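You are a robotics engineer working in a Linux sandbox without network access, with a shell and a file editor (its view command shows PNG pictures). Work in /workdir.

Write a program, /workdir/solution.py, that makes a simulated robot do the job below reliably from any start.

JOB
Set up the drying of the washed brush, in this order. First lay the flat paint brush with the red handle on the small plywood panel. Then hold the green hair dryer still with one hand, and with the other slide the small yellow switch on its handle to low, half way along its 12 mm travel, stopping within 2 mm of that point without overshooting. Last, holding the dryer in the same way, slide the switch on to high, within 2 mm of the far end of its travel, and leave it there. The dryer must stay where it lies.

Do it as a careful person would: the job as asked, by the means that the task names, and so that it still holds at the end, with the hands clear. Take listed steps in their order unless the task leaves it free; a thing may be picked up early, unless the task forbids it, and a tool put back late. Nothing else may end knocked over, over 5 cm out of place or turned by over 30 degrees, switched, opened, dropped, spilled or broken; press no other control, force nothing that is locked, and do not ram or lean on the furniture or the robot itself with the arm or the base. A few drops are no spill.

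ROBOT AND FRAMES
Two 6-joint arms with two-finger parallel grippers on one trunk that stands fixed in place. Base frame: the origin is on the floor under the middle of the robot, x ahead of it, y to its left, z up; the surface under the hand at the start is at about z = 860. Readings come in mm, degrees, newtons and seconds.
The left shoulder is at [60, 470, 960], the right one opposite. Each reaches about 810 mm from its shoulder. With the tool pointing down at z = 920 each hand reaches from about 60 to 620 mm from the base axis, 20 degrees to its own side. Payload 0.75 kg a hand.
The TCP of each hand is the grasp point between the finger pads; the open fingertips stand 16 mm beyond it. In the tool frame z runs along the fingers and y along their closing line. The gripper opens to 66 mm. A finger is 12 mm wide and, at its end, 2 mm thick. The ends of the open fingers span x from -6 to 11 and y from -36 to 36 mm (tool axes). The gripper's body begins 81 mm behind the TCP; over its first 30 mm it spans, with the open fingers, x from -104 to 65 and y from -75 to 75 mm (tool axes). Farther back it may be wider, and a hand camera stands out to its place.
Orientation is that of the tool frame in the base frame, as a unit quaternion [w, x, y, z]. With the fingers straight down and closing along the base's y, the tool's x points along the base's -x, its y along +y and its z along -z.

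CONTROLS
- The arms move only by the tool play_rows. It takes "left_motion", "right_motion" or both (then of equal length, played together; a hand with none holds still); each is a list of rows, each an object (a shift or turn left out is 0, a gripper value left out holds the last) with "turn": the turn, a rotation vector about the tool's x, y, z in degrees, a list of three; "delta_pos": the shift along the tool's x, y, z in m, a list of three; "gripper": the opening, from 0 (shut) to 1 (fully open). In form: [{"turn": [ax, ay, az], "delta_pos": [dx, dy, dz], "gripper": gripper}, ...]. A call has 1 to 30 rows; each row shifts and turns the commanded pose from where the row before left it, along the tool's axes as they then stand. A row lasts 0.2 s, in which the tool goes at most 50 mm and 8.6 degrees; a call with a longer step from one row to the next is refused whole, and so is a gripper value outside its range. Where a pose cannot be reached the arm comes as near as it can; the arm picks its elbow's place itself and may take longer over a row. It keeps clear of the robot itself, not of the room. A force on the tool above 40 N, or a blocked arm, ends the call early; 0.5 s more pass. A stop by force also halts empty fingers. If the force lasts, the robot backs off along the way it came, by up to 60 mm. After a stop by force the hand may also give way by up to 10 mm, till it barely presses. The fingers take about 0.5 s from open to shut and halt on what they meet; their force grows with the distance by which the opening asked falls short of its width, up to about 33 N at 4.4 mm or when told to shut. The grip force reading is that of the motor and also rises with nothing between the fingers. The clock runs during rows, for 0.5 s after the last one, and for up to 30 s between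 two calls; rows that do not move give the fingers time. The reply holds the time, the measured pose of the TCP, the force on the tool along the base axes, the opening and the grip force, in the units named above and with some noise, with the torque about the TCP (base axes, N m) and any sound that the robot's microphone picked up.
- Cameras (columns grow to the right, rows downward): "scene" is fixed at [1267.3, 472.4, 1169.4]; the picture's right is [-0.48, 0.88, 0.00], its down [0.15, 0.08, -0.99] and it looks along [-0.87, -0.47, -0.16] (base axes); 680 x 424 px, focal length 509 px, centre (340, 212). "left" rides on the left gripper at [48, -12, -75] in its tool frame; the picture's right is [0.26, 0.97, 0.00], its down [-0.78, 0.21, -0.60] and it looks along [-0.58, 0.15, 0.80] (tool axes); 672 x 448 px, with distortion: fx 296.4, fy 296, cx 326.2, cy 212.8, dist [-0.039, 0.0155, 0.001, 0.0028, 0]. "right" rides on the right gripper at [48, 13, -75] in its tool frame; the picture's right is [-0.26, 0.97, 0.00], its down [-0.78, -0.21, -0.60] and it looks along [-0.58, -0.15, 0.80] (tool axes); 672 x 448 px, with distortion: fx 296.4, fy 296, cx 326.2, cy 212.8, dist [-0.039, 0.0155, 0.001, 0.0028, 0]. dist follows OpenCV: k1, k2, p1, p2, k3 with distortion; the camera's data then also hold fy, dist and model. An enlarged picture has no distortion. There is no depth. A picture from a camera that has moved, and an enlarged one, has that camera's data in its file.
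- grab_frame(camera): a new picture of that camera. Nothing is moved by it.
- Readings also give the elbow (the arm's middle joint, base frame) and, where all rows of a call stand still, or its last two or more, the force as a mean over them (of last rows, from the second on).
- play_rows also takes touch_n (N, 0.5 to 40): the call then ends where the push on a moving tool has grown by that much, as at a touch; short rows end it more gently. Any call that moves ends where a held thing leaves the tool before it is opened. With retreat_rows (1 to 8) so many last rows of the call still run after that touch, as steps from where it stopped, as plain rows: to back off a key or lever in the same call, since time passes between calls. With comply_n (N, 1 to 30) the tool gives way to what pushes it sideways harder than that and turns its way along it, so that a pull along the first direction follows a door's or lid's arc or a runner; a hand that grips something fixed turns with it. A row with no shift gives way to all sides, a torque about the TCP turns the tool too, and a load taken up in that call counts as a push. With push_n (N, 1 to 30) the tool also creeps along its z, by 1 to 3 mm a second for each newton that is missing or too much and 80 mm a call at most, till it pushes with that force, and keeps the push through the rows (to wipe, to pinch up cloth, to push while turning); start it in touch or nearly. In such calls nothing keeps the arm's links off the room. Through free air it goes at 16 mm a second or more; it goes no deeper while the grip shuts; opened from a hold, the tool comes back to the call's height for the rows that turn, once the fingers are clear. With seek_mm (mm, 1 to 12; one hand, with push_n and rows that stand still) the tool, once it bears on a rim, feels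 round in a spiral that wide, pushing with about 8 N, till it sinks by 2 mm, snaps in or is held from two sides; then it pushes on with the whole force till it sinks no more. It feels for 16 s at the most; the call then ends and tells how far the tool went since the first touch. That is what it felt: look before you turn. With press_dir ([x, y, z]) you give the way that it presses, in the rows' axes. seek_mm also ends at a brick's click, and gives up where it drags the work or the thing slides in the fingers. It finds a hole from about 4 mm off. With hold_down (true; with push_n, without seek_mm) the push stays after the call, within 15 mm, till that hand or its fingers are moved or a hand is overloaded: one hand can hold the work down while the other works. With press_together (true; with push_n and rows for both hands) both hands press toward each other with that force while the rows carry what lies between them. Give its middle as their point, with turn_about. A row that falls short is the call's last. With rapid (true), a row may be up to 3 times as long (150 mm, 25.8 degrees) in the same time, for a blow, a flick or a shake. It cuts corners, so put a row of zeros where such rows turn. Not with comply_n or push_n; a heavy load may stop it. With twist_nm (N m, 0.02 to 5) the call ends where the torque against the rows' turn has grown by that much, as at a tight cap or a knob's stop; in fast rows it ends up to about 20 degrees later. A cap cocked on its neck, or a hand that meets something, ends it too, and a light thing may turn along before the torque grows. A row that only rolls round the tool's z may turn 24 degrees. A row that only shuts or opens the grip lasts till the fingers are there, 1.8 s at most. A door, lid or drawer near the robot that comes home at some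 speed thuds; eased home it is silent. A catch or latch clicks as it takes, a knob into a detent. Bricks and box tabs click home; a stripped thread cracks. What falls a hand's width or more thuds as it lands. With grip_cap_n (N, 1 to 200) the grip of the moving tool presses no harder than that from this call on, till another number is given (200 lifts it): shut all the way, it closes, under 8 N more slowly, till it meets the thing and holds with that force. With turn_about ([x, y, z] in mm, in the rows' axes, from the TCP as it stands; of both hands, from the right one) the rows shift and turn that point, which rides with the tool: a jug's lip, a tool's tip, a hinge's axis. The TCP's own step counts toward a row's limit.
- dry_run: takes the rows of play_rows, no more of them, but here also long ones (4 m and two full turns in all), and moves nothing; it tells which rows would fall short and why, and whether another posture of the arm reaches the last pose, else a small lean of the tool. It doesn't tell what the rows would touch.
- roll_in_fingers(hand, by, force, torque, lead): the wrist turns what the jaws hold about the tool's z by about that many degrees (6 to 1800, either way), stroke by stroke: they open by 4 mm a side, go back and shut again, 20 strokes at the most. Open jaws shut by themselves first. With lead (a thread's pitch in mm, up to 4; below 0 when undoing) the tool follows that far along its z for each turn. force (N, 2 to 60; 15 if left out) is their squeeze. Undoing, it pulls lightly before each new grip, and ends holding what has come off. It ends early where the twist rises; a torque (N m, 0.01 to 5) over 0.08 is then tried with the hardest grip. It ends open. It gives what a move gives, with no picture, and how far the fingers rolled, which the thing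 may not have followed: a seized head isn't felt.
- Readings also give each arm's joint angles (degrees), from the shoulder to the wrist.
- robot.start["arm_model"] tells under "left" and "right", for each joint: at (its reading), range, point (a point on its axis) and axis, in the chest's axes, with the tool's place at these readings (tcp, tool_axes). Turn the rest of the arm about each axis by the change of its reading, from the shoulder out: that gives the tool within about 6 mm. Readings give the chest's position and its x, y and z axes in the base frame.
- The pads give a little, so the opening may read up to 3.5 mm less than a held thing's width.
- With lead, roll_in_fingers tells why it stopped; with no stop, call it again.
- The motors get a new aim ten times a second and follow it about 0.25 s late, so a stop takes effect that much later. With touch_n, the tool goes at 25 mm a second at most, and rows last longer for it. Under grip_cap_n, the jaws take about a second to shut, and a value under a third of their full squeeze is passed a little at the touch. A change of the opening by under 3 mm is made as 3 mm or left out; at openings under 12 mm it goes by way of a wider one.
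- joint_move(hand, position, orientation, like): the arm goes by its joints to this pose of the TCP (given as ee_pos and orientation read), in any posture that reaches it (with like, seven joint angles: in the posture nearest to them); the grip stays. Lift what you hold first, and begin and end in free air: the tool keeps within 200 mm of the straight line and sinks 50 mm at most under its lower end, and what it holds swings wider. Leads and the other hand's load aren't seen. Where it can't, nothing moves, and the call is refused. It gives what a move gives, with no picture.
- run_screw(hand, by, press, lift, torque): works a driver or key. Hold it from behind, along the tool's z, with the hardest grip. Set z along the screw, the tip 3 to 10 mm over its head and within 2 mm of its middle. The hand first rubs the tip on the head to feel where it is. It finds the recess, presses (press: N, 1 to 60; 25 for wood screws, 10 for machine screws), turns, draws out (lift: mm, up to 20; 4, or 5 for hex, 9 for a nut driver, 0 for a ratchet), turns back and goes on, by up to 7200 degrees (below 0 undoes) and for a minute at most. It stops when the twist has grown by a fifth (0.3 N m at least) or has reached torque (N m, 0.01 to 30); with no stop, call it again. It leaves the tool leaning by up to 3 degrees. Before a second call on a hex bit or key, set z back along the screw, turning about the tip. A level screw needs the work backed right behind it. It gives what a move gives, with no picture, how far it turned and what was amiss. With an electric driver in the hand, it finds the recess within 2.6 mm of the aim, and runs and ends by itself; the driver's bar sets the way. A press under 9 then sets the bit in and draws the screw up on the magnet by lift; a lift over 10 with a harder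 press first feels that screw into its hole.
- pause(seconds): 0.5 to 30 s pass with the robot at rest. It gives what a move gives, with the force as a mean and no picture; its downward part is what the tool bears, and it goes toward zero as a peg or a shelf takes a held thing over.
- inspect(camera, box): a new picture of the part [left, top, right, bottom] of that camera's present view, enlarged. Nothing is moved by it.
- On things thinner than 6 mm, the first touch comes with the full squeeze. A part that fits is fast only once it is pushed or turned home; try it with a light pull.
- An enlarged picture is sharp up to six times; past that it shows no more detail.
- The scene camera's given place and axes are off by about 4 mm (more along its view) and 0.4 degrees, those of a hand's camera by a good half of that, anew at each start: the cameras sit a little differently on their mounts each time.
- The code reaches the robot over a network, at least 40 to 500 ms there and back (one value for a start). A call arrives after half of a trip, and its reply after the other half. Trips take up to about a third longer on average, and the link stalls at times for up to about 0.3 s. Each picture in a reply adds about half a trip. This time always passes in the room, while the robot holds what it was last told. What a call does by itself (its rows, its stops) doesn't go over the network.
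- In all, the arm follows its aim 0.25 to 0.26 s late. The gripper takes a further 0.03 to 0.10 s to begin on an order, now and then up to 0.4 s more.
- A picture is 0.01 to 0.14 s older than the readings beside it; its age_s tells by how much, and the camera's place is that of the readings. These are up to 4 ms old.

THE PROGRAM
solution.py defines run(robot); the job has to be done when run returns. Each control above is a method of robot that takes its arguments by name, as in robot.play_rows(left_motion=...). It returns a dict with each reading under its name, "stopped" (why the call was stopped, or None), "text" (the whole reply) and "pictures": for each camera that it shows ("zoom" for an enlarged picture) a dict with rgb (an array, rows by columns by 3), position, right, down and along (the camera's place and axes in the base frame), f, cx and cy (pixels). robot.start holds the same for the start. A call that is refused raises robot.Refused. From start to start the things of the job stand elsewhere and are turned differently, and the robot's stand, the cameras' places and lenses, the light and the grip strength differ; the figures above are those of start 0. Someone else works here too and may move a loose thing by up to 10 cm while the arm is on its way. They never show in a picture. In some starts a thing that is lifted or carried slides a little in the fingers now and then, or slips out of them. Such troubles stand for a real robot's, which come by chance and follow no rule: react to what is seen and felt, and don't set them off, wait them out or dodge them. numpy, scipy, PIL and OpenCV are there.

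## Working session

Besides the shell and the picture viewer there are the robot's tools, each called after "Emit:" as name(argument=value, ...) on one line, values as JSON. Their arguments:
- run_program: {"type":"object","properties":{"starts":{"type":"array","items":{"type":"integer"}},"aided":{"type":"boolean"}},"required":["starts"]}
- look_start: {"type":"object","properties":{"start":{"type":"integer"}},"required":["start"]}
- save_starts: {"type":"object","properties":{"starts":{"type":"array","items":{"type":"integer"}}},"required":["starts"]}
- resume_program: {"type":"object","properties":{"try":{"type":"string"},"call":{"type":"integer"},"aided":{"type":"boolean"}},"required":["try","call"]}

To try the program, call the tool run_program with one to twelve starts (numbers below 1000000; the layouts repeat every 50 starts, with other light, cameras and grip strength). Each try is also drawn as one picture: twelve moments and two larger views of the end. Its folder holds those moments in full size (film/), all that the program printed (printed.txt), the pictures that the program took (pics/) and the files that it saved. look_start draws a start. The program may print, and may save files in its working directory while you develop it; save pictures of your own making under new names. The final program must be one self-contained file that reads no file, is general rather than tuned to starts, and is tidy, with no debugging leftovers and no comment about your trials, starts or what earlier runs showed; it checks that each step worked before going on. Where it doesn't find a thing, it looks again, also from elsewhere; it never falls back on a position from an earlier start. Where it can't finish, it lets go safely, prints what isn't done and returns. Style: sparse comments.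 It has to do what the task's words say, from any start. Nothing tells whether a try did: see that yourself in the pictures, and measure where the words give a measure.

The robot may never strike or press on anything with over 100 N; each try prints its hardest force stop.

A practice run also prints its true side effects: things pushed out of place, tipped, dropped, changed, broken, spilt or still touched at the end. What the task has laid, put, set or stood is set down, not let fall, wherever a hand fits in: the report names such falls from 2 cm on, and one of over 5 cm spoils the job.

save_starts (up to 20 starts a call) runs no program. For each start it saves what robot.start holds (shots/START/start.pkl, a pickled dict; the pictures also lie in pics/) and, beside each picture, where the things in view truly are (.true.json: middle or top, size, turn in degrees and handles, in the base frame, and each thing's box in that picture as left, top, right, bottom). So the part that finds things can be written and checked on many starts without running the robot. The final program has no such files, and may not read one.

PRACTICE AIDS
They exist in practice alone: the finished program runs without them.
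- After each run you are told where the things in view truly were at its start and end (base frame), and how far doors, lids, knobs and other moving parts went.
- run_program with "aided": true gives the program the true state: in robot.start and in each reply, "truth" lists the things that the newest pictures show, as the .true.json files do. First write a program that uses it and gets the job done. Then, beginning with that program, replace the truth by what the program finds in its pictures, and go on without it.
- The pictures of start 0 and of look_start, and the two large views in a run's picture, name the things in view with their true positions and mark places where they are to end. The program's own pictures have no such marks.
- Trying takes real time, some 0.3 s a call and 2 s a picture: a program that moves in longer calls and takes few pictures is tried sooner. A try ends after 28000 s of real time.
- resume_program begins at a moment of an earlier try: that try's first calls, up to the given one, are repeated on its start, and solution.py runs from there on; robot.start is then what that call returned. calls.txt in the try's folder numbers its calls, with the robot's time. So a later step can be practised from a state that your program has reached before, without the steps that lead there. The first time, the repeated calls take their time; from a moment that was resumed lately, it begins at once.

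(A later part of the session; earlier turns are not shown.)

```bash
cd /workdir; cat src/d_arm.py
```

```text
# ---------------------------------------------------------------- arms

UPPER_ARM, FOREARM, HAND = math.hypot(60, 300), 300.0, 200.0
ELBOW_OFFSET = math.degrees(math.atan2(60, 300))
LOWEST, HIGHEST = np.array([-170, -100, 18, -170, -100, -170]), np.array([170, 69, 170, 170, 122, 170])
OPEN = 66.0
DOWN = rot(X, 180)
STILL = {'delta_pos': [0, 0, 0]}


class Link:
    """The robot, with its newest readings."""

    def __init__(self, robot):
        self.robot, self.last = robot, robot.start

    def call(self, name, **arguments):
        try:
            reply = getattr(self.robot, name)(**arguments)
        except self.robot.Refused as refusal:
            raise Failed(f'{name} was refused: {refusal}')
        if 'left_ee_pos' in reply:
            self.last = reply
        return reply

    def picture(self, camera, box=None):
        if box is None:
            return self.call('grab_frame', camera=camera)['pictures'][camera]
        return self.call('inspect', camera=camera, box=box)['pictures']['zoom']


class Arm:
    """Poses and joints are true ones: the readings plus joint offsets that are learnt from what the camera sees."""

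    def __init__(self, link, name):
        self.link, self.name = link, name
        self.side = 1 if name == 'left' else -1
        self.shoulder = np.array(link.last['chest position']) + [60, 470 * self.side, 0]
        self.offsets = np.zeros(6)
        self.aim = self.reading
        picture = link.last['pictures'][name]
        self.white = white_of(picture['rgb'])
        self.wide = View(picture, self.white)
        self.lens = self.reading.inv @ self.wide.camera
        self.backdrop, self.calibrated = 0 * picture['rgb'], False
        self.calibrate(picture)
        self.other = None
        self.held = None

    def read(self, key):
        return self.link.last[f'{self.name}_{key}']

    @property
    def reading(self):
        return Pose(self.read('ee_pos'), Rotation.from_quat(np.roll(self.read('orientation'), -1)).as_matrix())

    @property
    def joints(self):
        return np.delete(self.read('joint angles'), 2) * [-self.side, 1, 1, -self.side, 1, -self.side] + self.offsets

    @property
    def pose(self):
        return self.tool(self.joints) @ self.tool(self.joints - self.offsets).inv @ self.reading

    @property
    def width(self):
        return self.read('gripper_width')

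    def links(self, q):
        base = rot(Z, q[0])
        elbow = self.shoulder + UPPER_ARM * (base @ rot(Y, q[1] + ELBOW_OFFSET))[:, 2]
        forearm = base @ rot(Y, q[1] + q[2])
        wrist = elbow + FOREARM * forearm[:, 2]
        R = forearm @ rot(Z, q[3]) @ rot(Y, q[4]) @ rot(Z, q[5])
        return elbow, wrist, Pose(wrist + HAND * R[:, 2], R)

    def tool(self, q):
        return self.links(q)[2]

    def balls(self, q=None, width=None, held=None):
        """The arm's balls, the fingers' first, and those of the brush if its pose in the hand is given."""
        elbow, wrist, tool = self.links(self.joints if q is None else q)
        half = (self.width if width is None else width) / 2
        own = [(x, side * (half + y), z, r) for x, y, z, r in FINGER_BALLS for side in (1, -1)]
        camera = (54, -12 * self.side, -84, 21)
        forearm = np.c_[np.linspace(wrist, elbow, 6)[1:], np.full(5, 38)]
        load = [moved_balls(tool @ held, BRUSH_BALLS)] if held else []
        return np.vstack([moved_balls(tool, np.vstack([own, camera, HAND_BALLS])), forearm] + load)

    def solve(self, pose, roll=0.0):
        """Joint angles for a pose with the elbow up and the forearm's roll near the given one; None out of reach."""
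        w = pose.back(HAND).p - self.shoulder
        d = np.linalg.norm(w)
        if not 100 < d < UPPER_ARM + FOREARM:
            return None
        lean = math.degrees(math.atan2(math.hypot(w[0], w[1]), w[2]))
        a = math.degrees(math.acos((UPPER_ARM ** 2 + d * d - FOREARM ** 2) / (2 * UPPER_ARM * d)))
        b = math.degrees(math.acos((FOREARM ** 2 + d * d - UPPER_ARM ** 2) / (2 * FOREARM * d)))
        M = (rot(Z, heading(w)) @ rot(Y, lean + b)).T @ pose.R
        wrist = [heading(M[:2, 2]), math.degrees(math.acos(min(1, max(-1, M[2, 2])))), heading((-M[2, 0], M[2, 1]))]
        if abs(wrap(wrist[0] - roll)) > 120:
            wrist = [wrap(wrist[0] + 180), -wrist[1], wrap(wrist[2] + 180)]
        return np.array([heading(w), lean - a - ELBOW_OFFSET, a + b + ELBOW_OFFSET, *wrist])

    def postures(self, poses):
        """Joint angles for poses that follow one another; None unless all are within reach and limits."""
        found = []
        for pose in poses:
            q = self.solve(pose, found[-1][3] if found else 0)
            if q is None or (q - self.offsets < LOWEST).any() or (q - self.offsets > HIGHEST).any():
                return None
            if found and abs(q - found[-1]).max() > 60:
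                return None
            found.append(q)
        return found

    def routes(self, goal):
        """Postures on the way to a goal, low ones first: a load goes along a line, or else the shoulder lifts the arm."""
        start, shoulder = self.joints, np.eye(6)[1]
        if self.held:
            a, b = self.tool(start), self.tool(goal)
            short = wrap((b @ self.held).yaw - (a @ self.held).yaw)
            turns = short, short - math.copysign(360, short)
            for manner in itertools.product((380, 330, 280, 200), range(36, 150, 12), (0, 0.6, 1), turns):
                postures = self.postures(self.carrying(a, b, share, *manner) for share in np.linspace(0, 1, 13))
                if postures and abs(np.r_[postures[0] - start, postures[-1] - goal]).max() < 45:
                    yield postures
        for first, last in sorted(itertools.product((0, 4, 8, 14, 22, 32), repeat=2), key=sum):
            yield [start - first * shoulder, goal - last * shoulder]

    def carrying(self, a, b, share, inland, height, upright, turn):
        """The tool part way from a to b, more upright in the middle, with its load that high and back from the table's edge."""
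        pose = a.twisted(share * a.twist(Pose(b.p, rot(Z, -turn) @ b.R)))
        R, bulge = rot(Z, share * turn) @ pose.R, math.sin(math.pi * share)
        pose = Pose(pose.p, from_vector(upright * bulge * np.degrees(np.cross(Z, R[:, 2]))) @ R)
        load = (pose @ self.held)(BRUSH_BALLS[:, :3])
        return pose.shifted(np.maximum(0, (bulge * (inland - load[:, 0].min()), 0, TABLE + height - load[:, 2].min())))

    def strain(self, q):
        """Grows near the joints' ends, with the arm stretched out and with the wrist straight."""
        return float(np.maximum([40 - q[2], q[1] - 60, 25 - abs(q[4]), q[4] - 112, abs(q[5]) - 160], 0).sum()) / 10

    def slope(self, pose):
        """How a pose that rides with the tool shifts and turns with each joint."""
        q = self.joints
        return np.column_stack([pose.twist(self.tool(q + 0.1 * e) @ self.tool(q).inv @ pose) / 0.1 for e in np.eye(6)])

    def play(self, poses, pace=30, turn=8):
        """Leads the commanded pose through poses that are given as they would be read."""
        path = []
        for a, b in zip([self.aim] + poses, poses):
            n = math.ceil(max(*np.divide(a.gap(b), (pace, turn)), 1))
            path += [a.twisted(a.twist(b) * k / n) for k in range(1, n + 1)]
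        for i in range(0, len(path), 30):
            part = path[i:i + 30]
            steps = [a.inv @ b for a, b in zip([self.aim] + part, part)]
            rows = [{'delta_pos': list(step.p / 1000), 'turn': list(to_vector(step.R))} for step in steps]
            stopped = self.send(rows)
            if stopped:
                raise Failed(f'the {self.name} arm was stopped: {stopped}')
            self.aim = part[-1]

    def send(self, rows, **options):
        stopped = self.link.call('play_rows', **{self.name + '_motion': rows}, **options)['stopped']
        if stopped:
            self.aim = self.reading
        return stopped

    def follow(self, poses):
        to_reading = self.tool(self.joints - self.offsets) @ self.tool(self.joints).inv
        self.play([to_reading @ pose for pose in poses], 15, 4)

    def swing(self, postures):
        q0, path = self.solve(self.aim, self.joints[3]), []
        if q0 is None:
            q0 = self.joints - self.offsets
        for q1 in np.array(postures) - self.offsets:
            for n in itertools.count(1):
                part = [path[-1] if path else self.aim] + [self.tool(q) for q in np.linspace(q0, q1, n + 1)[1:]]
                if n > 90 or all(np.less(a.gap(b), (30, 8)).all() for a, b in zip(part, part[1:])):
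                    break
            q0, path = q1, path + part[1:]
        self.play(path + path[-1:])

    def nudge(self, shift, turn=(0, 0, 0), pace=15):
        self.play([self.aim.twisted(np.r_[shift, turn])], pace, 4)

    def settle(self, goal, mm, tries=15):
        """Adds to the command what the tool lacks of the goal; at last without the shoulder, which moves in jerks."""
        for _ in range(tries):
            miss = self.pose.twist(goal)
            far, turned = self.pose.gap(goal)
            if far < mm and turned < 2.5:
                return
            if not np.less(self.aim.gap(self.reading), (40, 8)).all():
                self.play([self.reading])
                break
            if far < 4.5 and turned < 2.5:
                weight = np.array([1, 1, 1, 0.5, 0.5, 0.5])
                slope = self.slope(self.pose) * weight[:, None] * [1, 0, 1, 1, 1, 1]
                turns = np.linalg.solve(slope.T @ slope + 0.2 * np.eye(6), slope.T @ (weight * miss))
                self.play([self.aim @ self.tool(self.joints).inv @ self.tool(self.joints + turns)])
            else:
                self.nudge(0.8 * miss[:3], 0.8 * miss[3:])
        if np.linalg.norm(self.pose.p - goal.p) > mm + 3:
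            raise Failed(f'the {self.name} hand does not get to its place')

    def lower(self, goal, force, beyond):
        """Comes down from some way above the goal till the push has grown by the force; tells whether it did."""
        free, before = [], self.pose.p[2]
        for _ in range(50):
            miss, push = self.pose.twist(goal), self.read('force')[2]
            moving, before = before - self.pose.p[2] > 1, self.pose.p[2]
            if moving:
                free.append(push)
            if push > 28 or (miss[2] > -14 and free and push > np.median(free[-4:]) + force):
                return True
            if miss[2] > beyond:
                break
            miss *= 0.6 * moving * np.array([1, 1, 0, 1, 1, 1])
            self.nudge(miss[:3] - np.clip((before - goal.p[2] - 6) / 3, 2, 8) * Z, miss[3:])
        return False

    def jaws(self, mm, force=200):
        self.send([{'gripper': mm / OPEN}, STILL, STILL, STILL], grip_cap_n=force)

    def see(self, around=None):
        """The hand camera's view, enlarged on some points if these are given."""
        box = None
        if around is not None:
            self.wide.camera = self.pose @ self.lens
            box = self.wide.box(around, 6)
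        picture = self.link.picture(self.name, box)
        if box is None:
            self.calibrate(picture)
        view = View(picture, self.white, self.pose @ self.lens)
        view.hide(placed(fingers(self.width, 62), self.pose), int(1 + view.f / 100))
        view.hide_balls(self.other.balls())
        return view

    def calibrate(self, picture):
        """Finds how the camera sits on its mount from the open fingertips, against the brightest of all backgrounds."""
        if self.calibrated or self.width < OPEN - 0.5:
            return
        self.backdrop = np.maximum(self.backdrop, picture['rgb'])
        view = View({**picture, 'rgb': self.backdrop}, self.white, self.lens)
        pose = Pose()
        for reaches in ((8, 5, 3), (2, 1, 1)):
            view.hidden = view.paint(placed(fingers(OPEN, 62, 22), pose))
            fit = Fit(view, fingers(OPEN), pose, near(Pose(), 4, 0.05), reaches)
            pose = fit.pose
        if fit.shows('finger', 30, 0.5):
            self.lens = self.lens.shifted(-pose.p)
        self.calibrated = fit.shows('finger', 60, 0.9)
```

```bash
cd /workdir; cat src/e_room.py src/f_brush.py
```

```text
# ---------------------------------------------------------------- finding things and moving among them

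class Robot:
    def __init__(self, robot):
        self.link = Link(robot)
        self.left, self.right = Arm(self.link, 'left'), Arm(self.link, 'right')
        self.left.other, self.right.other = self.right, self.left
        self.white = white_of(robot.start['pictures']['scene']['rgb'])
        self.brush = Thing('brush', BRUSH, 'red', 8)
        self.panel = Thing('panel', PANEL, 'wood', 18)
        self.dryer = Thing('dryer', DRYER, 'green', 47, DRYER_SLOPE, 8.6)
        self.doubt = np.diag([1.3, 1.2, 1.5, 3, 2.2, 2] * 2 + [0] * 6) ** 2  # of both arms' joint offsets and a thing's pose

    def dryer_balls(self):
        return moved_balls(self.dryer.pose, DRYER_BALLS)

    def room(self, balls, touching=()):
        """The least gap between an arm's balls and the room; the fingers may touch what is named."""
        gaps = {'table': balls[:, 2] - balls[:, 3] - TABLE,
                'far corner': box_gaps(balls, Pose(), (560, 390, 0), (2000, 2000, TABLE + 200))}
        if self.dryer.pose:
            gaps['dryer'] = ball_gaps(balls, self.dryer_balls())
        if self.panel.pose:
            gaps['panel'] = box_gaps(balls, self.panel.pose, (-125, -100, -18), (125, 100, 17))
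        return min(gap[2 * len(FINGER_BALLS) * (name in touching):].min() for name, gap in gaps.items())

    def go(self, arm, goal):
        """Moves to a posture by the lowest route that keeps clear."""
        others = arm.other.balls(held=arm.other.held)

        def gap(q):
            balls = arm.balls(q, held=arm.held)
            return min(self.room(balls), ball_gaps(balls, others).min())

        start, routes = arm.joints, []
        ends = gap(start), gap(goal)
        for between in arm.routes(goal):
            route = [start, *between, goal]
            path = np.vstack([np.linspace(a, b, 2 + int(abs(a - b).max() / 5)) for a, b in zip(route, route[1:])])
            away = [abs(path - end).max(1) for end in (start, goal)]
            need = np.minimum(35, np.minimum(ends[0] + 1.5 * away[0], ends[1] + 1.5 * away[1]))
            routes.append((min(gap(q) - least for q, least in zip(path, need)), route))
            if routes[-1][0] > -2:
                break
        spare, route = max(routes, key=lambda r: r[0])
        if spare < -20:
            raise Failed(f'there is no clear way for the {arm.name} arm')
        arm.swing([q for q, before in zip(route[1:], route) if abs(q - before).max() > 0.01])

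    def park(self, arm):
        goal = arm.solve(Pose((330, 470 * arm.side, TABLE + 240), rot(Y, 180)))
        if abs(arm.joints - goal)[:5].max() > 8:
            self.go(arm, np.r_[goal[:5], np.clip(arm.joints[5], -160, 160)])

    def calibrate(self, arm):
        """Rolls the hand on till both fingertips have shown against the bright table."""
        for roll in (30, -60, 90, -120, 150):
            if not arm.calibrated:
                self.go(arm, arm.joints + roll * np.eye(6)[5])
                arm.see()

    def withdraw(self, arm, width=OPEN):
        """Opens the hand and, if it is near anything, raises it a little so that it doesn't drag, and draws it back."""
        if arm.width < width - 1:
            arm.jaws(width)
        balls = arm.balls()
        if min(self.room(balls), ball_gaps(balls, arm.other.balls(held=arm.other.held)).min()) < 60:
            arm.play([arm.reading.shifted((12 if width else 30) * Z)], 10)
            arm.nudge(-45 * arm.pose.R[:, 2] + 18 * Z)

    def hover(self, arm, point, distance, tried=()):
        """Brings the point into the part of the hand camera's picture that the fingers leave free."""
        ray, others, options = unit(arm.lens.R @ [0, -0.29, 1]), arm.other.balls(), []
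        for lean, yaw in itertools.product((-20, 0, 15, 30, 45, 60), range(0, 360, 30)):
            R = rot(Z, heading(point - arm.shoulder)) @ rot(Y, -lean) @ rot(Z, yaw) @ DOWN
            for q in arm.postures([Pose(point - R @ (arm.lens.p + distance * ray), R)]) or ():
                balls = arm.balls(q)
                if min(self.room(balls), ball_gaps(balls, others).min()) > 40 and all((R @ ray) @ way < 0.94 for way in tried):
                    options.append((arm.strain(q) + 6 * (R @ ray)[2] + abs(q - arm.joints).max() / 150, q, R @ ray))
        if not options:
            raise Failed(f'the {arm.name} hand has no view of {point.round()}')
        _, q, way = min(options, key=lambda option: option[0])
        self.go(arm, q)
        return way

    def overview(self):
        view = View(self.link.picture('scene'), self.white)
        for arm in (self.left, self.right):
            view.hide_balls(arm.balls())
        return view

    def spot(self, thing, view=None):
        """Finds a thing roughly: by the scene camera, or else by searching the table with the hands."""
        view = view or self.overview()
        fit = thing.find(view, 1, 6)
        thing.mark = fit and self.mark(view, thing, fit)
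        for arm, y in itertools.product((self.right, self.left), (-50, 150, 350, 550)):
            if fit is None and not arm.held:
                self.park(arm.other)
                self.hover(arm, np.array([470, y * arm.side, TABLE]), 380)
                fit = thing.find(arm.see(), 4, 20)
        if fit is None:
            raise Failed(f'the {thing.name} is not to be seen')
        thing.pose = thing.resting(fit.pose)

    def mark(self, view, thing, fit):
        return view.on_plane(view.project(fit.pose.p), TABLE + thing.height)

    def has_moved(self, thing):
        """Asks the scene camera whether a thing has moved since it last saw it, and follows it if so."""
        view = self.overview()
        fit = thing.find(view, 1, 6)
        if fit is None or thing.mark is None:
            return False
        shift = self.mark(view, thing, fit) - thing.mark
        if np.linalg.norm(shift) < 12:
            return False
        thing.pose, thing.mark = thing.resting(Pose(thing.pose.p + shift, fit.pose.R)), thing.mark + shift
        return True

    def look_at(self, arm, thing, distance):
        """Finds a thing with a hand camera, if need be from several sides; gives the view and the pose seen."""
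        self.park(arm.other)
        tried = []
        for _ in range(3):
            tried.append(self.hover(arm, thing.pose(thing.middle), distance, tried))
            view = arm.see()
            fit = thing.find(view, 3, 15)
            if fit and np.linalg.norm((fit.pose(thing.middle) - thing.pose(thing.middle))[:2]) < 45:
                return view, fit.pose
            if fit:
                thing.pose, tried = thing.resting(fit.pose), []
            else:
                self.spot(thing)
        raise Failed(f'the {arm.name} hand does not see the {thing.name}')

    def assume(self, thing, seen):
        """Forgets all about a thing's pose but that it rests on the table."""
        thing.pose = thing.resting(seen)
        axes = np.kron(np.eye(2), rot(Z, thing.pose.yaw)) * [100, 100, 2, 0.4, 0.4 + thing.rock / 2, 30]
        self.doubt[12:] = self.doubt[:, 12:] = 0
        self.doubt[12:, 12:] = axes @ axes.T

    def learn(self, arm, thing, seen):
        """Refines the joint offsets and the thing's pose from a sight of it, unless that is too far off."""
        slope = np.hstack([arm.slope(seen) * (arm is each) for each in (self.left, self.right)] + [-np.eye(6)])
        self.doubt[:12, :12] += 0.2 ** 2 * np.eye(12)
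        weight = np.linalg.inv(slope @ self.doubt @ slope.T + np.diag([1.5, 1.5, 2, 0.8, 0.8, 0.8]) ** 2)
        miss, gain = seen.twist(thing.pose), self.doubt @ slope.T @ weight
        if miss @ weight @ miss > 35:
            return False
        left, right, own = np.split(gain @ miss, 3)
        self.left.offsets, self.right.offsets = self.left.offsets + left, self.right.offsets + right
        thing.pose = thing.pose.twisted(own)
        self.doubt -= gain @ slope @ self.doubt
        return True

    def survey(self, thing, distance, *arms):
        """Finds where a thing rests, which also shows how far the hands are from their readings."""
        for k, arm in enumerate(arms):
            seen = self.look_at(arm, thing, distance)[1]
            if not (k and self.learn(arm, thing, seen)):
                self.assume(thing, seen)
                self.learn(arm, thing, seen)

    def look_round(self):
        view = self.overview()
        for thing in (self.dryer, self.panel):
            self.spot(thing, view)
        for arm in (self.left, self.right):
            self.calibrate(arm)
        self.survey(self.panel, 380, self.left)
        self.survey(self.dryer, 300, self.left, self.right)

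    def track(self, arm, thing, seen, mm, degrees):
        """Refines the pose at which the hand sees a thing."""
        view, starts = arm.see(), [seen @ Pose(1.5 * mm * way) for way in (0 * X, X, -X, Y, -Y)]
        fits = [Fit(view, thing.shape, start, near(seen, mm, degrees), (1.5 * mm, mm, 4, 2.5, 1.5)) for start in starts]
        fit = max(fits, key=lambda fit: sum(fit.count.values()) - fit.pose.gap(seen)[0] / mm)
        switch = fit.shows('yellow', 15) and fit.shows('plate', 15, 0.4)
        if not (fit.shows(thing.colour, 15) or fit.shows(thing.colour, 35, 0.45) or switch):
            raise Failed(f'the {thing.name} is not where the {arm.name} hand saw it')
        return fit.pose


# ---------------------------------------------------------------- the brush

ENDS = {'handle': (-76, 0), 'ferrule': (36, 180)}  # place along the brush, and the side that the camera is on
PLACES = (-92, -76, -60, -44, -30, 26, 36, 46, 70)
LEANS = (25, 18, 32, 38, 10, 2, -10)
EMPTY, ON_EDGE = 8, 18  # widths of the grip below which it holds nothing, or the brush by its flat faces


def brush_grip(x, facing, lean, turn=0):
    """The tool in the brush's frame, leaning away from the camera's side, with its fingertips level with the underside."""
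    R = rot(Z, facing + turn) @ rot(Y, -lean) @ DOWN
    return Pose((x, 0, 5 * abs(R[2, 0]) - 8) - R @ (3.7, 0, 16), R)


def way_in(grip):
    """Two poses from which the camera sees the brush, and the grip itself."""
    return [grip @ Pose((25, 0, -90)), grip @ Pose((10, 0, -30)), grip]


def finger_room(cord, x):
    """How far the cord keeps from the brush's flanks at a place for the fingers."""
    return np.maximum(abs(cord.imag) - half_width(x), 1.5 * (abs(cord.real - x) - 12)).min(-1)


def slides(brush, cord, things):
    """Ways to slide the brush clear of the cord, past things, best first: cost, place for the fingers, and the move."""
    far, way, turn = (a.ravel() for a in np.meshgrid(range(20, 200, 20), range(0, 360, 20), range(-60, 61, 15)))
    shift, share = far * np.exp(1j * np.radians(way)), np.linspace(0, 1, 10)[:, None]
    moves = [Pose((s.real, s.imag, 0), rot(Z, t)) for s, t in zip(shift, turn)]

    def passing(places):
        return (places - shift[:, None, None] * share) * np.exp(-1j * np.radians(turn)[:, None, None] * share)

    gaps, spine = brush_gaps(passing(cord)), np.outer((-100, 0, 100), X)
    inland = np.minimum([(335, -630), (385, -590), (335, -630)], brush(spine)[:, :2] - 3)
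    on_table = np.array([((brush @ move)(spine)[:, :2] > inland).all() for move in moves])
    costs = (gaps < 3).any(1).sum(1) / 10 + far / 80 + abs(turn) / 60 + np.maximum(0, 35 - gaps[:, -1].min(1)) / 5
    costs += 1e3 * ~on_table
    for balls in things:
        apart = (brush_gaps(passing(brush.inv(balls[:, :3]) @ [1, 1j, 0])) - balls[:, 3]).min(2)
        costs += np.maximum(0, np.minimum(apart[:, 0], 25) - apart.min(1))
    options = []
    for x in PLACES:
        room = finger_room(passing(cord), x)
        tight = np.maximum(0, 24 - room[0, 0]) ** 3 / 1000 + np.maximum(0, min(room[0, 0], 12) - room.min(1)) + 2 * (x > 50)
        options += [(costs[k] + tight[k], x, moves[k]) for k in np.argsort(costs + tight)[:20]]
    return sorted(options, key=lambda option: option[0])


class BrushJob:
    def __init__(self, robot):
        self.robot, self.brush, self.panel = robot, robot.brush, robot.panel
        self.left, self.right = robot.left, robot.right
        self.end, self.laid, self.tangled = None, False, []

    def run(self):
        for count in range(12):
            try:
                if not (self.left.held or self.right.held):
                    self.pick()
                if self.right.held:
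                    self.hand_over()
                if self.left.held:
                    self.set_down()
                    return self.check_laid()
            except Failed as trouble:
                print(f'Brush: {trouble}.')
                self.recover(afresh=count % 4 == 3)
        raise Failed('the brush could not be brought to the panel')

    def recover(self, afresh):
        """Takes empty hands away; a held brush is put back if it has rolled on its edge, or to begin afresh."""
        for arm in (self.left, self.right):
            if arm.width < EMPTY:
                arm.held = None
        for arm in sorted((self.left, self.right), key=lambda arm: bool(arm.held)):
            with contextlib.suppress(Failed):
                if not arm.held:
                    self.robot.withdraw(arm)
                    self.robot.park(arm)
                elif afresh or arm.width < ON_EDGE:
                    self.put_back(arm)

    def put_back(self, arm):
        """Sets the brush down where it lay, on the panel or right below; one on its edge aslant, so that it tips flat."""
        on_panel = [self.panel.pose @ Pose(8 * Z, rot(Z, turn)) for turn in range(0, 360, 45)]
        places = [self.brush.pose, *on_panel, self.brush.resting(arm.pose @ arm.held)]
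        for place, roll in itertools.product(places, (25, -25) if arm.width < ON_EDGE else (0,)):
            goal = place @ Pose(0.6 * abs(roll) * Z, rot(X, roll)) @ arm.held.inv
            postures = arm.postures([goal.shifted(45 * Z), goal])
            if postures:
                self.robot.go(arm, postures[0])
                return self.release(arm, goal, min(OPEN, arm.width + 28))

    def check_laid(self):
        for distance in (380, 300):
            view, panel = self.robot.look_at(self.left, self.panel, distance)
            self.panel.pose = self.brush.pose = self.panel.resting(panel)
            fit = self.brush.find(view, 2, 20)
            if fit and (abs(panel.inv(fit.pose([(-100, 0, 0), (100, 20, 0), (100, -20, 0)]))) < (128, 103, 35)).all():
                self.laid = True
                return
        raise Failed('the brush does not lie on the panel')

    def effort(self, arm, grip, *brushes):
        """The cost of a grip on the brush where it lies, and of keeping it at further poses of the brush."""
        postures = arm.postures(way_in(brushes[0] @ grip) + [brush @ grip for brush in brushes])
        if postures is None:
            return math.inf
        gap = min(self.robot.room(arm.balls(q, OPEN - 10), ('table', 'panel')) for q in postures)
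        return max(map(arm.strain, postures)) + max(0, 30 - gap) / 6 if gap > 6 else math.inf

    def grips(self, arm, brush, cord):
        """Ways to lift the brush that don't take the cord along, best first: cost, end and grip."""
        options, fell_on_top = [], self.end and brush.p[2] > TABLE + 16
        for end, (x, facing) in ENDS.items():
            if (fell_on_top or brush_gaps(cord).min() > 6) and finger_room(cord, x) > 14:
                for lean, turn in itertools.product(LEANS, (0, -8, 8)):
                    grip = brush_grip(x, facing, lean, turn)
                    options.append((self.effort(arm, grip, brush) + abs(lean - 22) / 8 + abs(turn) / 3 + (x > 0), end, grip))
        return sorted((option for option in options if option[0] < math.inf), key=lambda option: option[0])

    def pick(self):
        self.robot.spot(self.brush)
        for arm in (self.left, self.right) if self.brush.pose.p[1] > -120 else (self.right,):
            view, self.brush.pose = self.robot.look_at(arm, self.brush, 390)
            cord = find_cord(view, self.brush.pose, self.robot.dryer.pose)
            for _, end, grip in self.grips(arm, self.brush.pose, cord)[:25]:
                if self.placings(grip.inv) if arm is self.left else self.meeting(end, grip.inv):
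                    self.take(arm, end, self.straddle(arm, ENDS[end][0], grip))
                    arm.nudge(45 * Z, pace=10)
                    return self.check(arm)
            if brush_gaps(cord).min() < 20 and self.slide_clear(arm, cord):
                return
        raise Failed('neither hand has a way to take the brush')

    def slide_clear(self, arm, cord):
        """Slides the brush along the table, away from the cord; tells whether the hand had a way to."""
        brush, best = self.brush.pose, (100,)
        for cost, x, move in slides(brush, cord, (self.robot.dryer_balls(), moved_balls(self.panel.pose, PANEL_BALLS))):
            cost += 3 * self.tangled.count(x)
            if cost < best[0] and self.grips(arm, brush @ move, np.array([1000j])):
                for facing, lean in itertools.product((0, 180), LEANS):
                    grip = brush_grip(x, facing, lean)
                    more = self.effort(arm, grip, brush, brush @ move) + abs(lean - 22) / 12
                    best = min(best, (cost + more, x, grip, move), key=lambda option: option[0])
        if len(best) == 1:
            return False
        _, x, grip, move = best
        seen = self.straddle(arm, x, grip)
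        self.shut(arm, x, seen)
        opening, before = min(OPEN, arm.width + 14), arm.pose
        arm.nudge(12 * Z)
        arm.play([seen @ Pose().twisted(share * Pose().twist(move)) @ seen.inv @ arm.aim for share in np.linspace(0, 1, 6)], 6, 3)
        self.release(arm, arm.pose.shifted((before.p - arm.pose.p) * Z), opening)
        return True

    def straddle(self, arm, x, grip):
        """Brings the fingers down on both sides of the brush, inside the cord if that is near; gives the pose seen."""
        robot, seen = self.robot, self.brush.pose
        robot.go(arm, arm.postures(way_in(seen @ grip))[0])
        for pose, mm in zip(way_in(grip), (8, 4)):
            arm.settle(seen @ pose, 3)
            seen = robot.track(arm, self.brush, seen, mm, 1.5)
        if not np.less(seen.gap(self.brush.pose), (25, 10)).all():
            raise Failed('the brush has been moved')
        room = finger_room(find_cord(arm.see(), seen, robot.dryer.pose), x)
        arm.jaws(min(OPEN, 2 * half_width(x) + np.clip(room - 2, 4, 20)))
        arm.settle((seen @ grip).shifted(28 * Z), 2.5 if room > 12 else 1)
        propped = seen((x, 0, -8))[2] > TABLE + 9
        if arm.lower(seen @ grip, 6, -1 if propped else 6):
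            arm.nudge(6 * Z)
        if room < 25:
            cord = find_cord(arm.see(), arm.pose @ grip.inv, robot.dryer.pose)
            if ((abs(cord.real - x) < 5) & (abs(cord.imag) < arm.width / 2)).any():
                self.tangled.append(x)
                raise Failed('the cord lies between the fingers')
        return seen

    def shut(self, arm, x, seen):
        arm.jaws(0)
        if EMPTY < arm.width < ON_EDGE and not arm.other.held:
            arm.held = arm.pose.inv @ seen
            self.check(arm)
        if not -6 < arm.width - 2 * half_width(x) < 4:
            raise Failed(f'the {arm.name} hand has missed the brush')

    def take(self, arm, end, seen):
        self.shut(arm, ENDS[end][0], seen)
        self.end, arm.held = end, arm.pose.inv @ seen

    def check(self, arm):
        if arm.width < EMPTY:
            raise Failed(f'the brush has slipped out of the {arm.name} hand')
        if arm.width < ON_EDGE:
            raise Failed(f'the brush is on its edge in the {arm.name} hand')

    def takings(self, end, brush, giving):
        """Ways for the left hand to take an end of the brush from the right one: cost, first posture and grip."""
        left, others = self.left, self.right.balls(giving, OPEN)
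        for lean in (10, 16, 22, 28, 34, 42):
            grip = brush_grip(*ENDS[end], lean)
            postures = left.postures(way_in(brush @ grip))
            if postures:
                balls = np.vstack([left.balls(q, OPEN) for q in postures])
                gap, apart = self.robot.room(balls), ball_gaps(balls, others).min()
                if gap > 5 and apart > 10:
                    tight = max(0, 40 - apart) / 6 + max(0, 25 - gap) / 2 + max(0, 65 - postures[0][2]) / 12
                    yield max(map(left.strain, postures)) + tight + abs(lean - 22) / 12, postures[0], grip

    def meeting(self, end, held):
        """The lowest good place for the left hand to take the other end: the postures of both arms, and that end."""
        other, options = next(name for name in ENDS if name != end), []
        for z in range(50, 160, 15):
            for x, y, turn in itertools.product((370, 420, 470), (-60, 0, 60, 120), (-20, 0, 20)):
                brush = Pose((x, y, TABLE + z), rot(Z, 90 + ENDS[end][1] + turn))
                giving = self.right.postures([brush @ held.inv, (brush @ held.inv).back(60)])
                if giving and self.robot.room(self.right.balls(giving[0], OPEN, held)) > 25:
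                    cost = max(map(self.right.strain, giving)) + abs(x - 430) / 100 + z / 40
                    takings = self.takings(other, brush, giving[0])
                    options += [(cost + more, giving[0], taking, other) for more, taking, _ in takings]
            best = min(options, key=lambda option: option[0], default=None)
            if best and best[0] < 2 + z / 40:
                break
        return best and best[1:]

    def hand_over(self):
        robot, left, right = self.robot, self.left, self.right
        self.check(right)
        plan = self.meeting(self.end, right.held)
        if plan is None:
            raise Failed('there is no place for the hands to meet')
        giving, taking, end = plan
        robot.go(right, giving)
        right.settle(right.tool(giving), 5)
        self.check(right)
        robot.go(left, taking)
        seen = robot.track(left, self.brush, right.pose @ right.held, 12, 3)
        right.held = right.pose.inv @ seen
        options = list(self.takings(end, seen, right.joints))
        if not options:
            raise Failed('the left hand cannot reach the brush')
        grip = min(options, key=lambda option: option[0])[2]
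        for pose in way_in(grip)[:2]:
            left.settle(seen @ pose, 3)
            seen = robot.track(left, self.brush, seen, 5, 2)
        self.check(right)
        left.settle((seen @ grip).back(-2), 1.5)
        self.take(left, end, seen)
        right.held = None
        robot.withdraw(right)
        robot.park(right)
        self.check(left)

    def placings(self, held):
        """Poses of the left hand that lay the brush in the middle of the panel, best first."""
        options = []
        for facing, turn in itertools.product((0, 180), range(-36, 37, 12)):
            goal = self.panel.pose @ Pose(8 * Z, rot(Z, facing + turn)) @ held.inv
            postures = self.left.postures([goal.shifted(45 * Z), goal, goal.back(70)])
            if postures:
                gap = min(self.robot.room(self.left.balls(q, OPEN), ('panel',)) for q in postures)
                if gap > 8:
                    cost = max(map(self.left.strain, postures)) + abs(turn) / 20 + max(0, 35 - gap) / 6
                    options.append((cost + abs(postures[0] - self.left.joints).max() / 150, goal, postures[0]))
        return sorted(options, key=lambda option: option[0])

    def set_down(self):
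        robot, arm = self.robot, self.left
        for _ in range(3):
            options = self.placings(arm.held)
            if not options:
                raise Failed('the left hand cannot reach the panel')
            _, goal, start = options[0]
            robot.go(arm, start)
            self.check(arm)
            if not robot.has_moved(self.panel):
                break
        arm.settle(goal.shifted(40 * Z), 5)
        self.release(arm, goal)

    def release(self, arm, goal, opening=OPEN):
        arm.lower(goal, 6, 15)
        arm.nudge(5 * Z)
        arm.held = None
        self.robot.withdraw(arm, opening)
        self.robot.park(arm)
        arm.jaws(OPEN)
```

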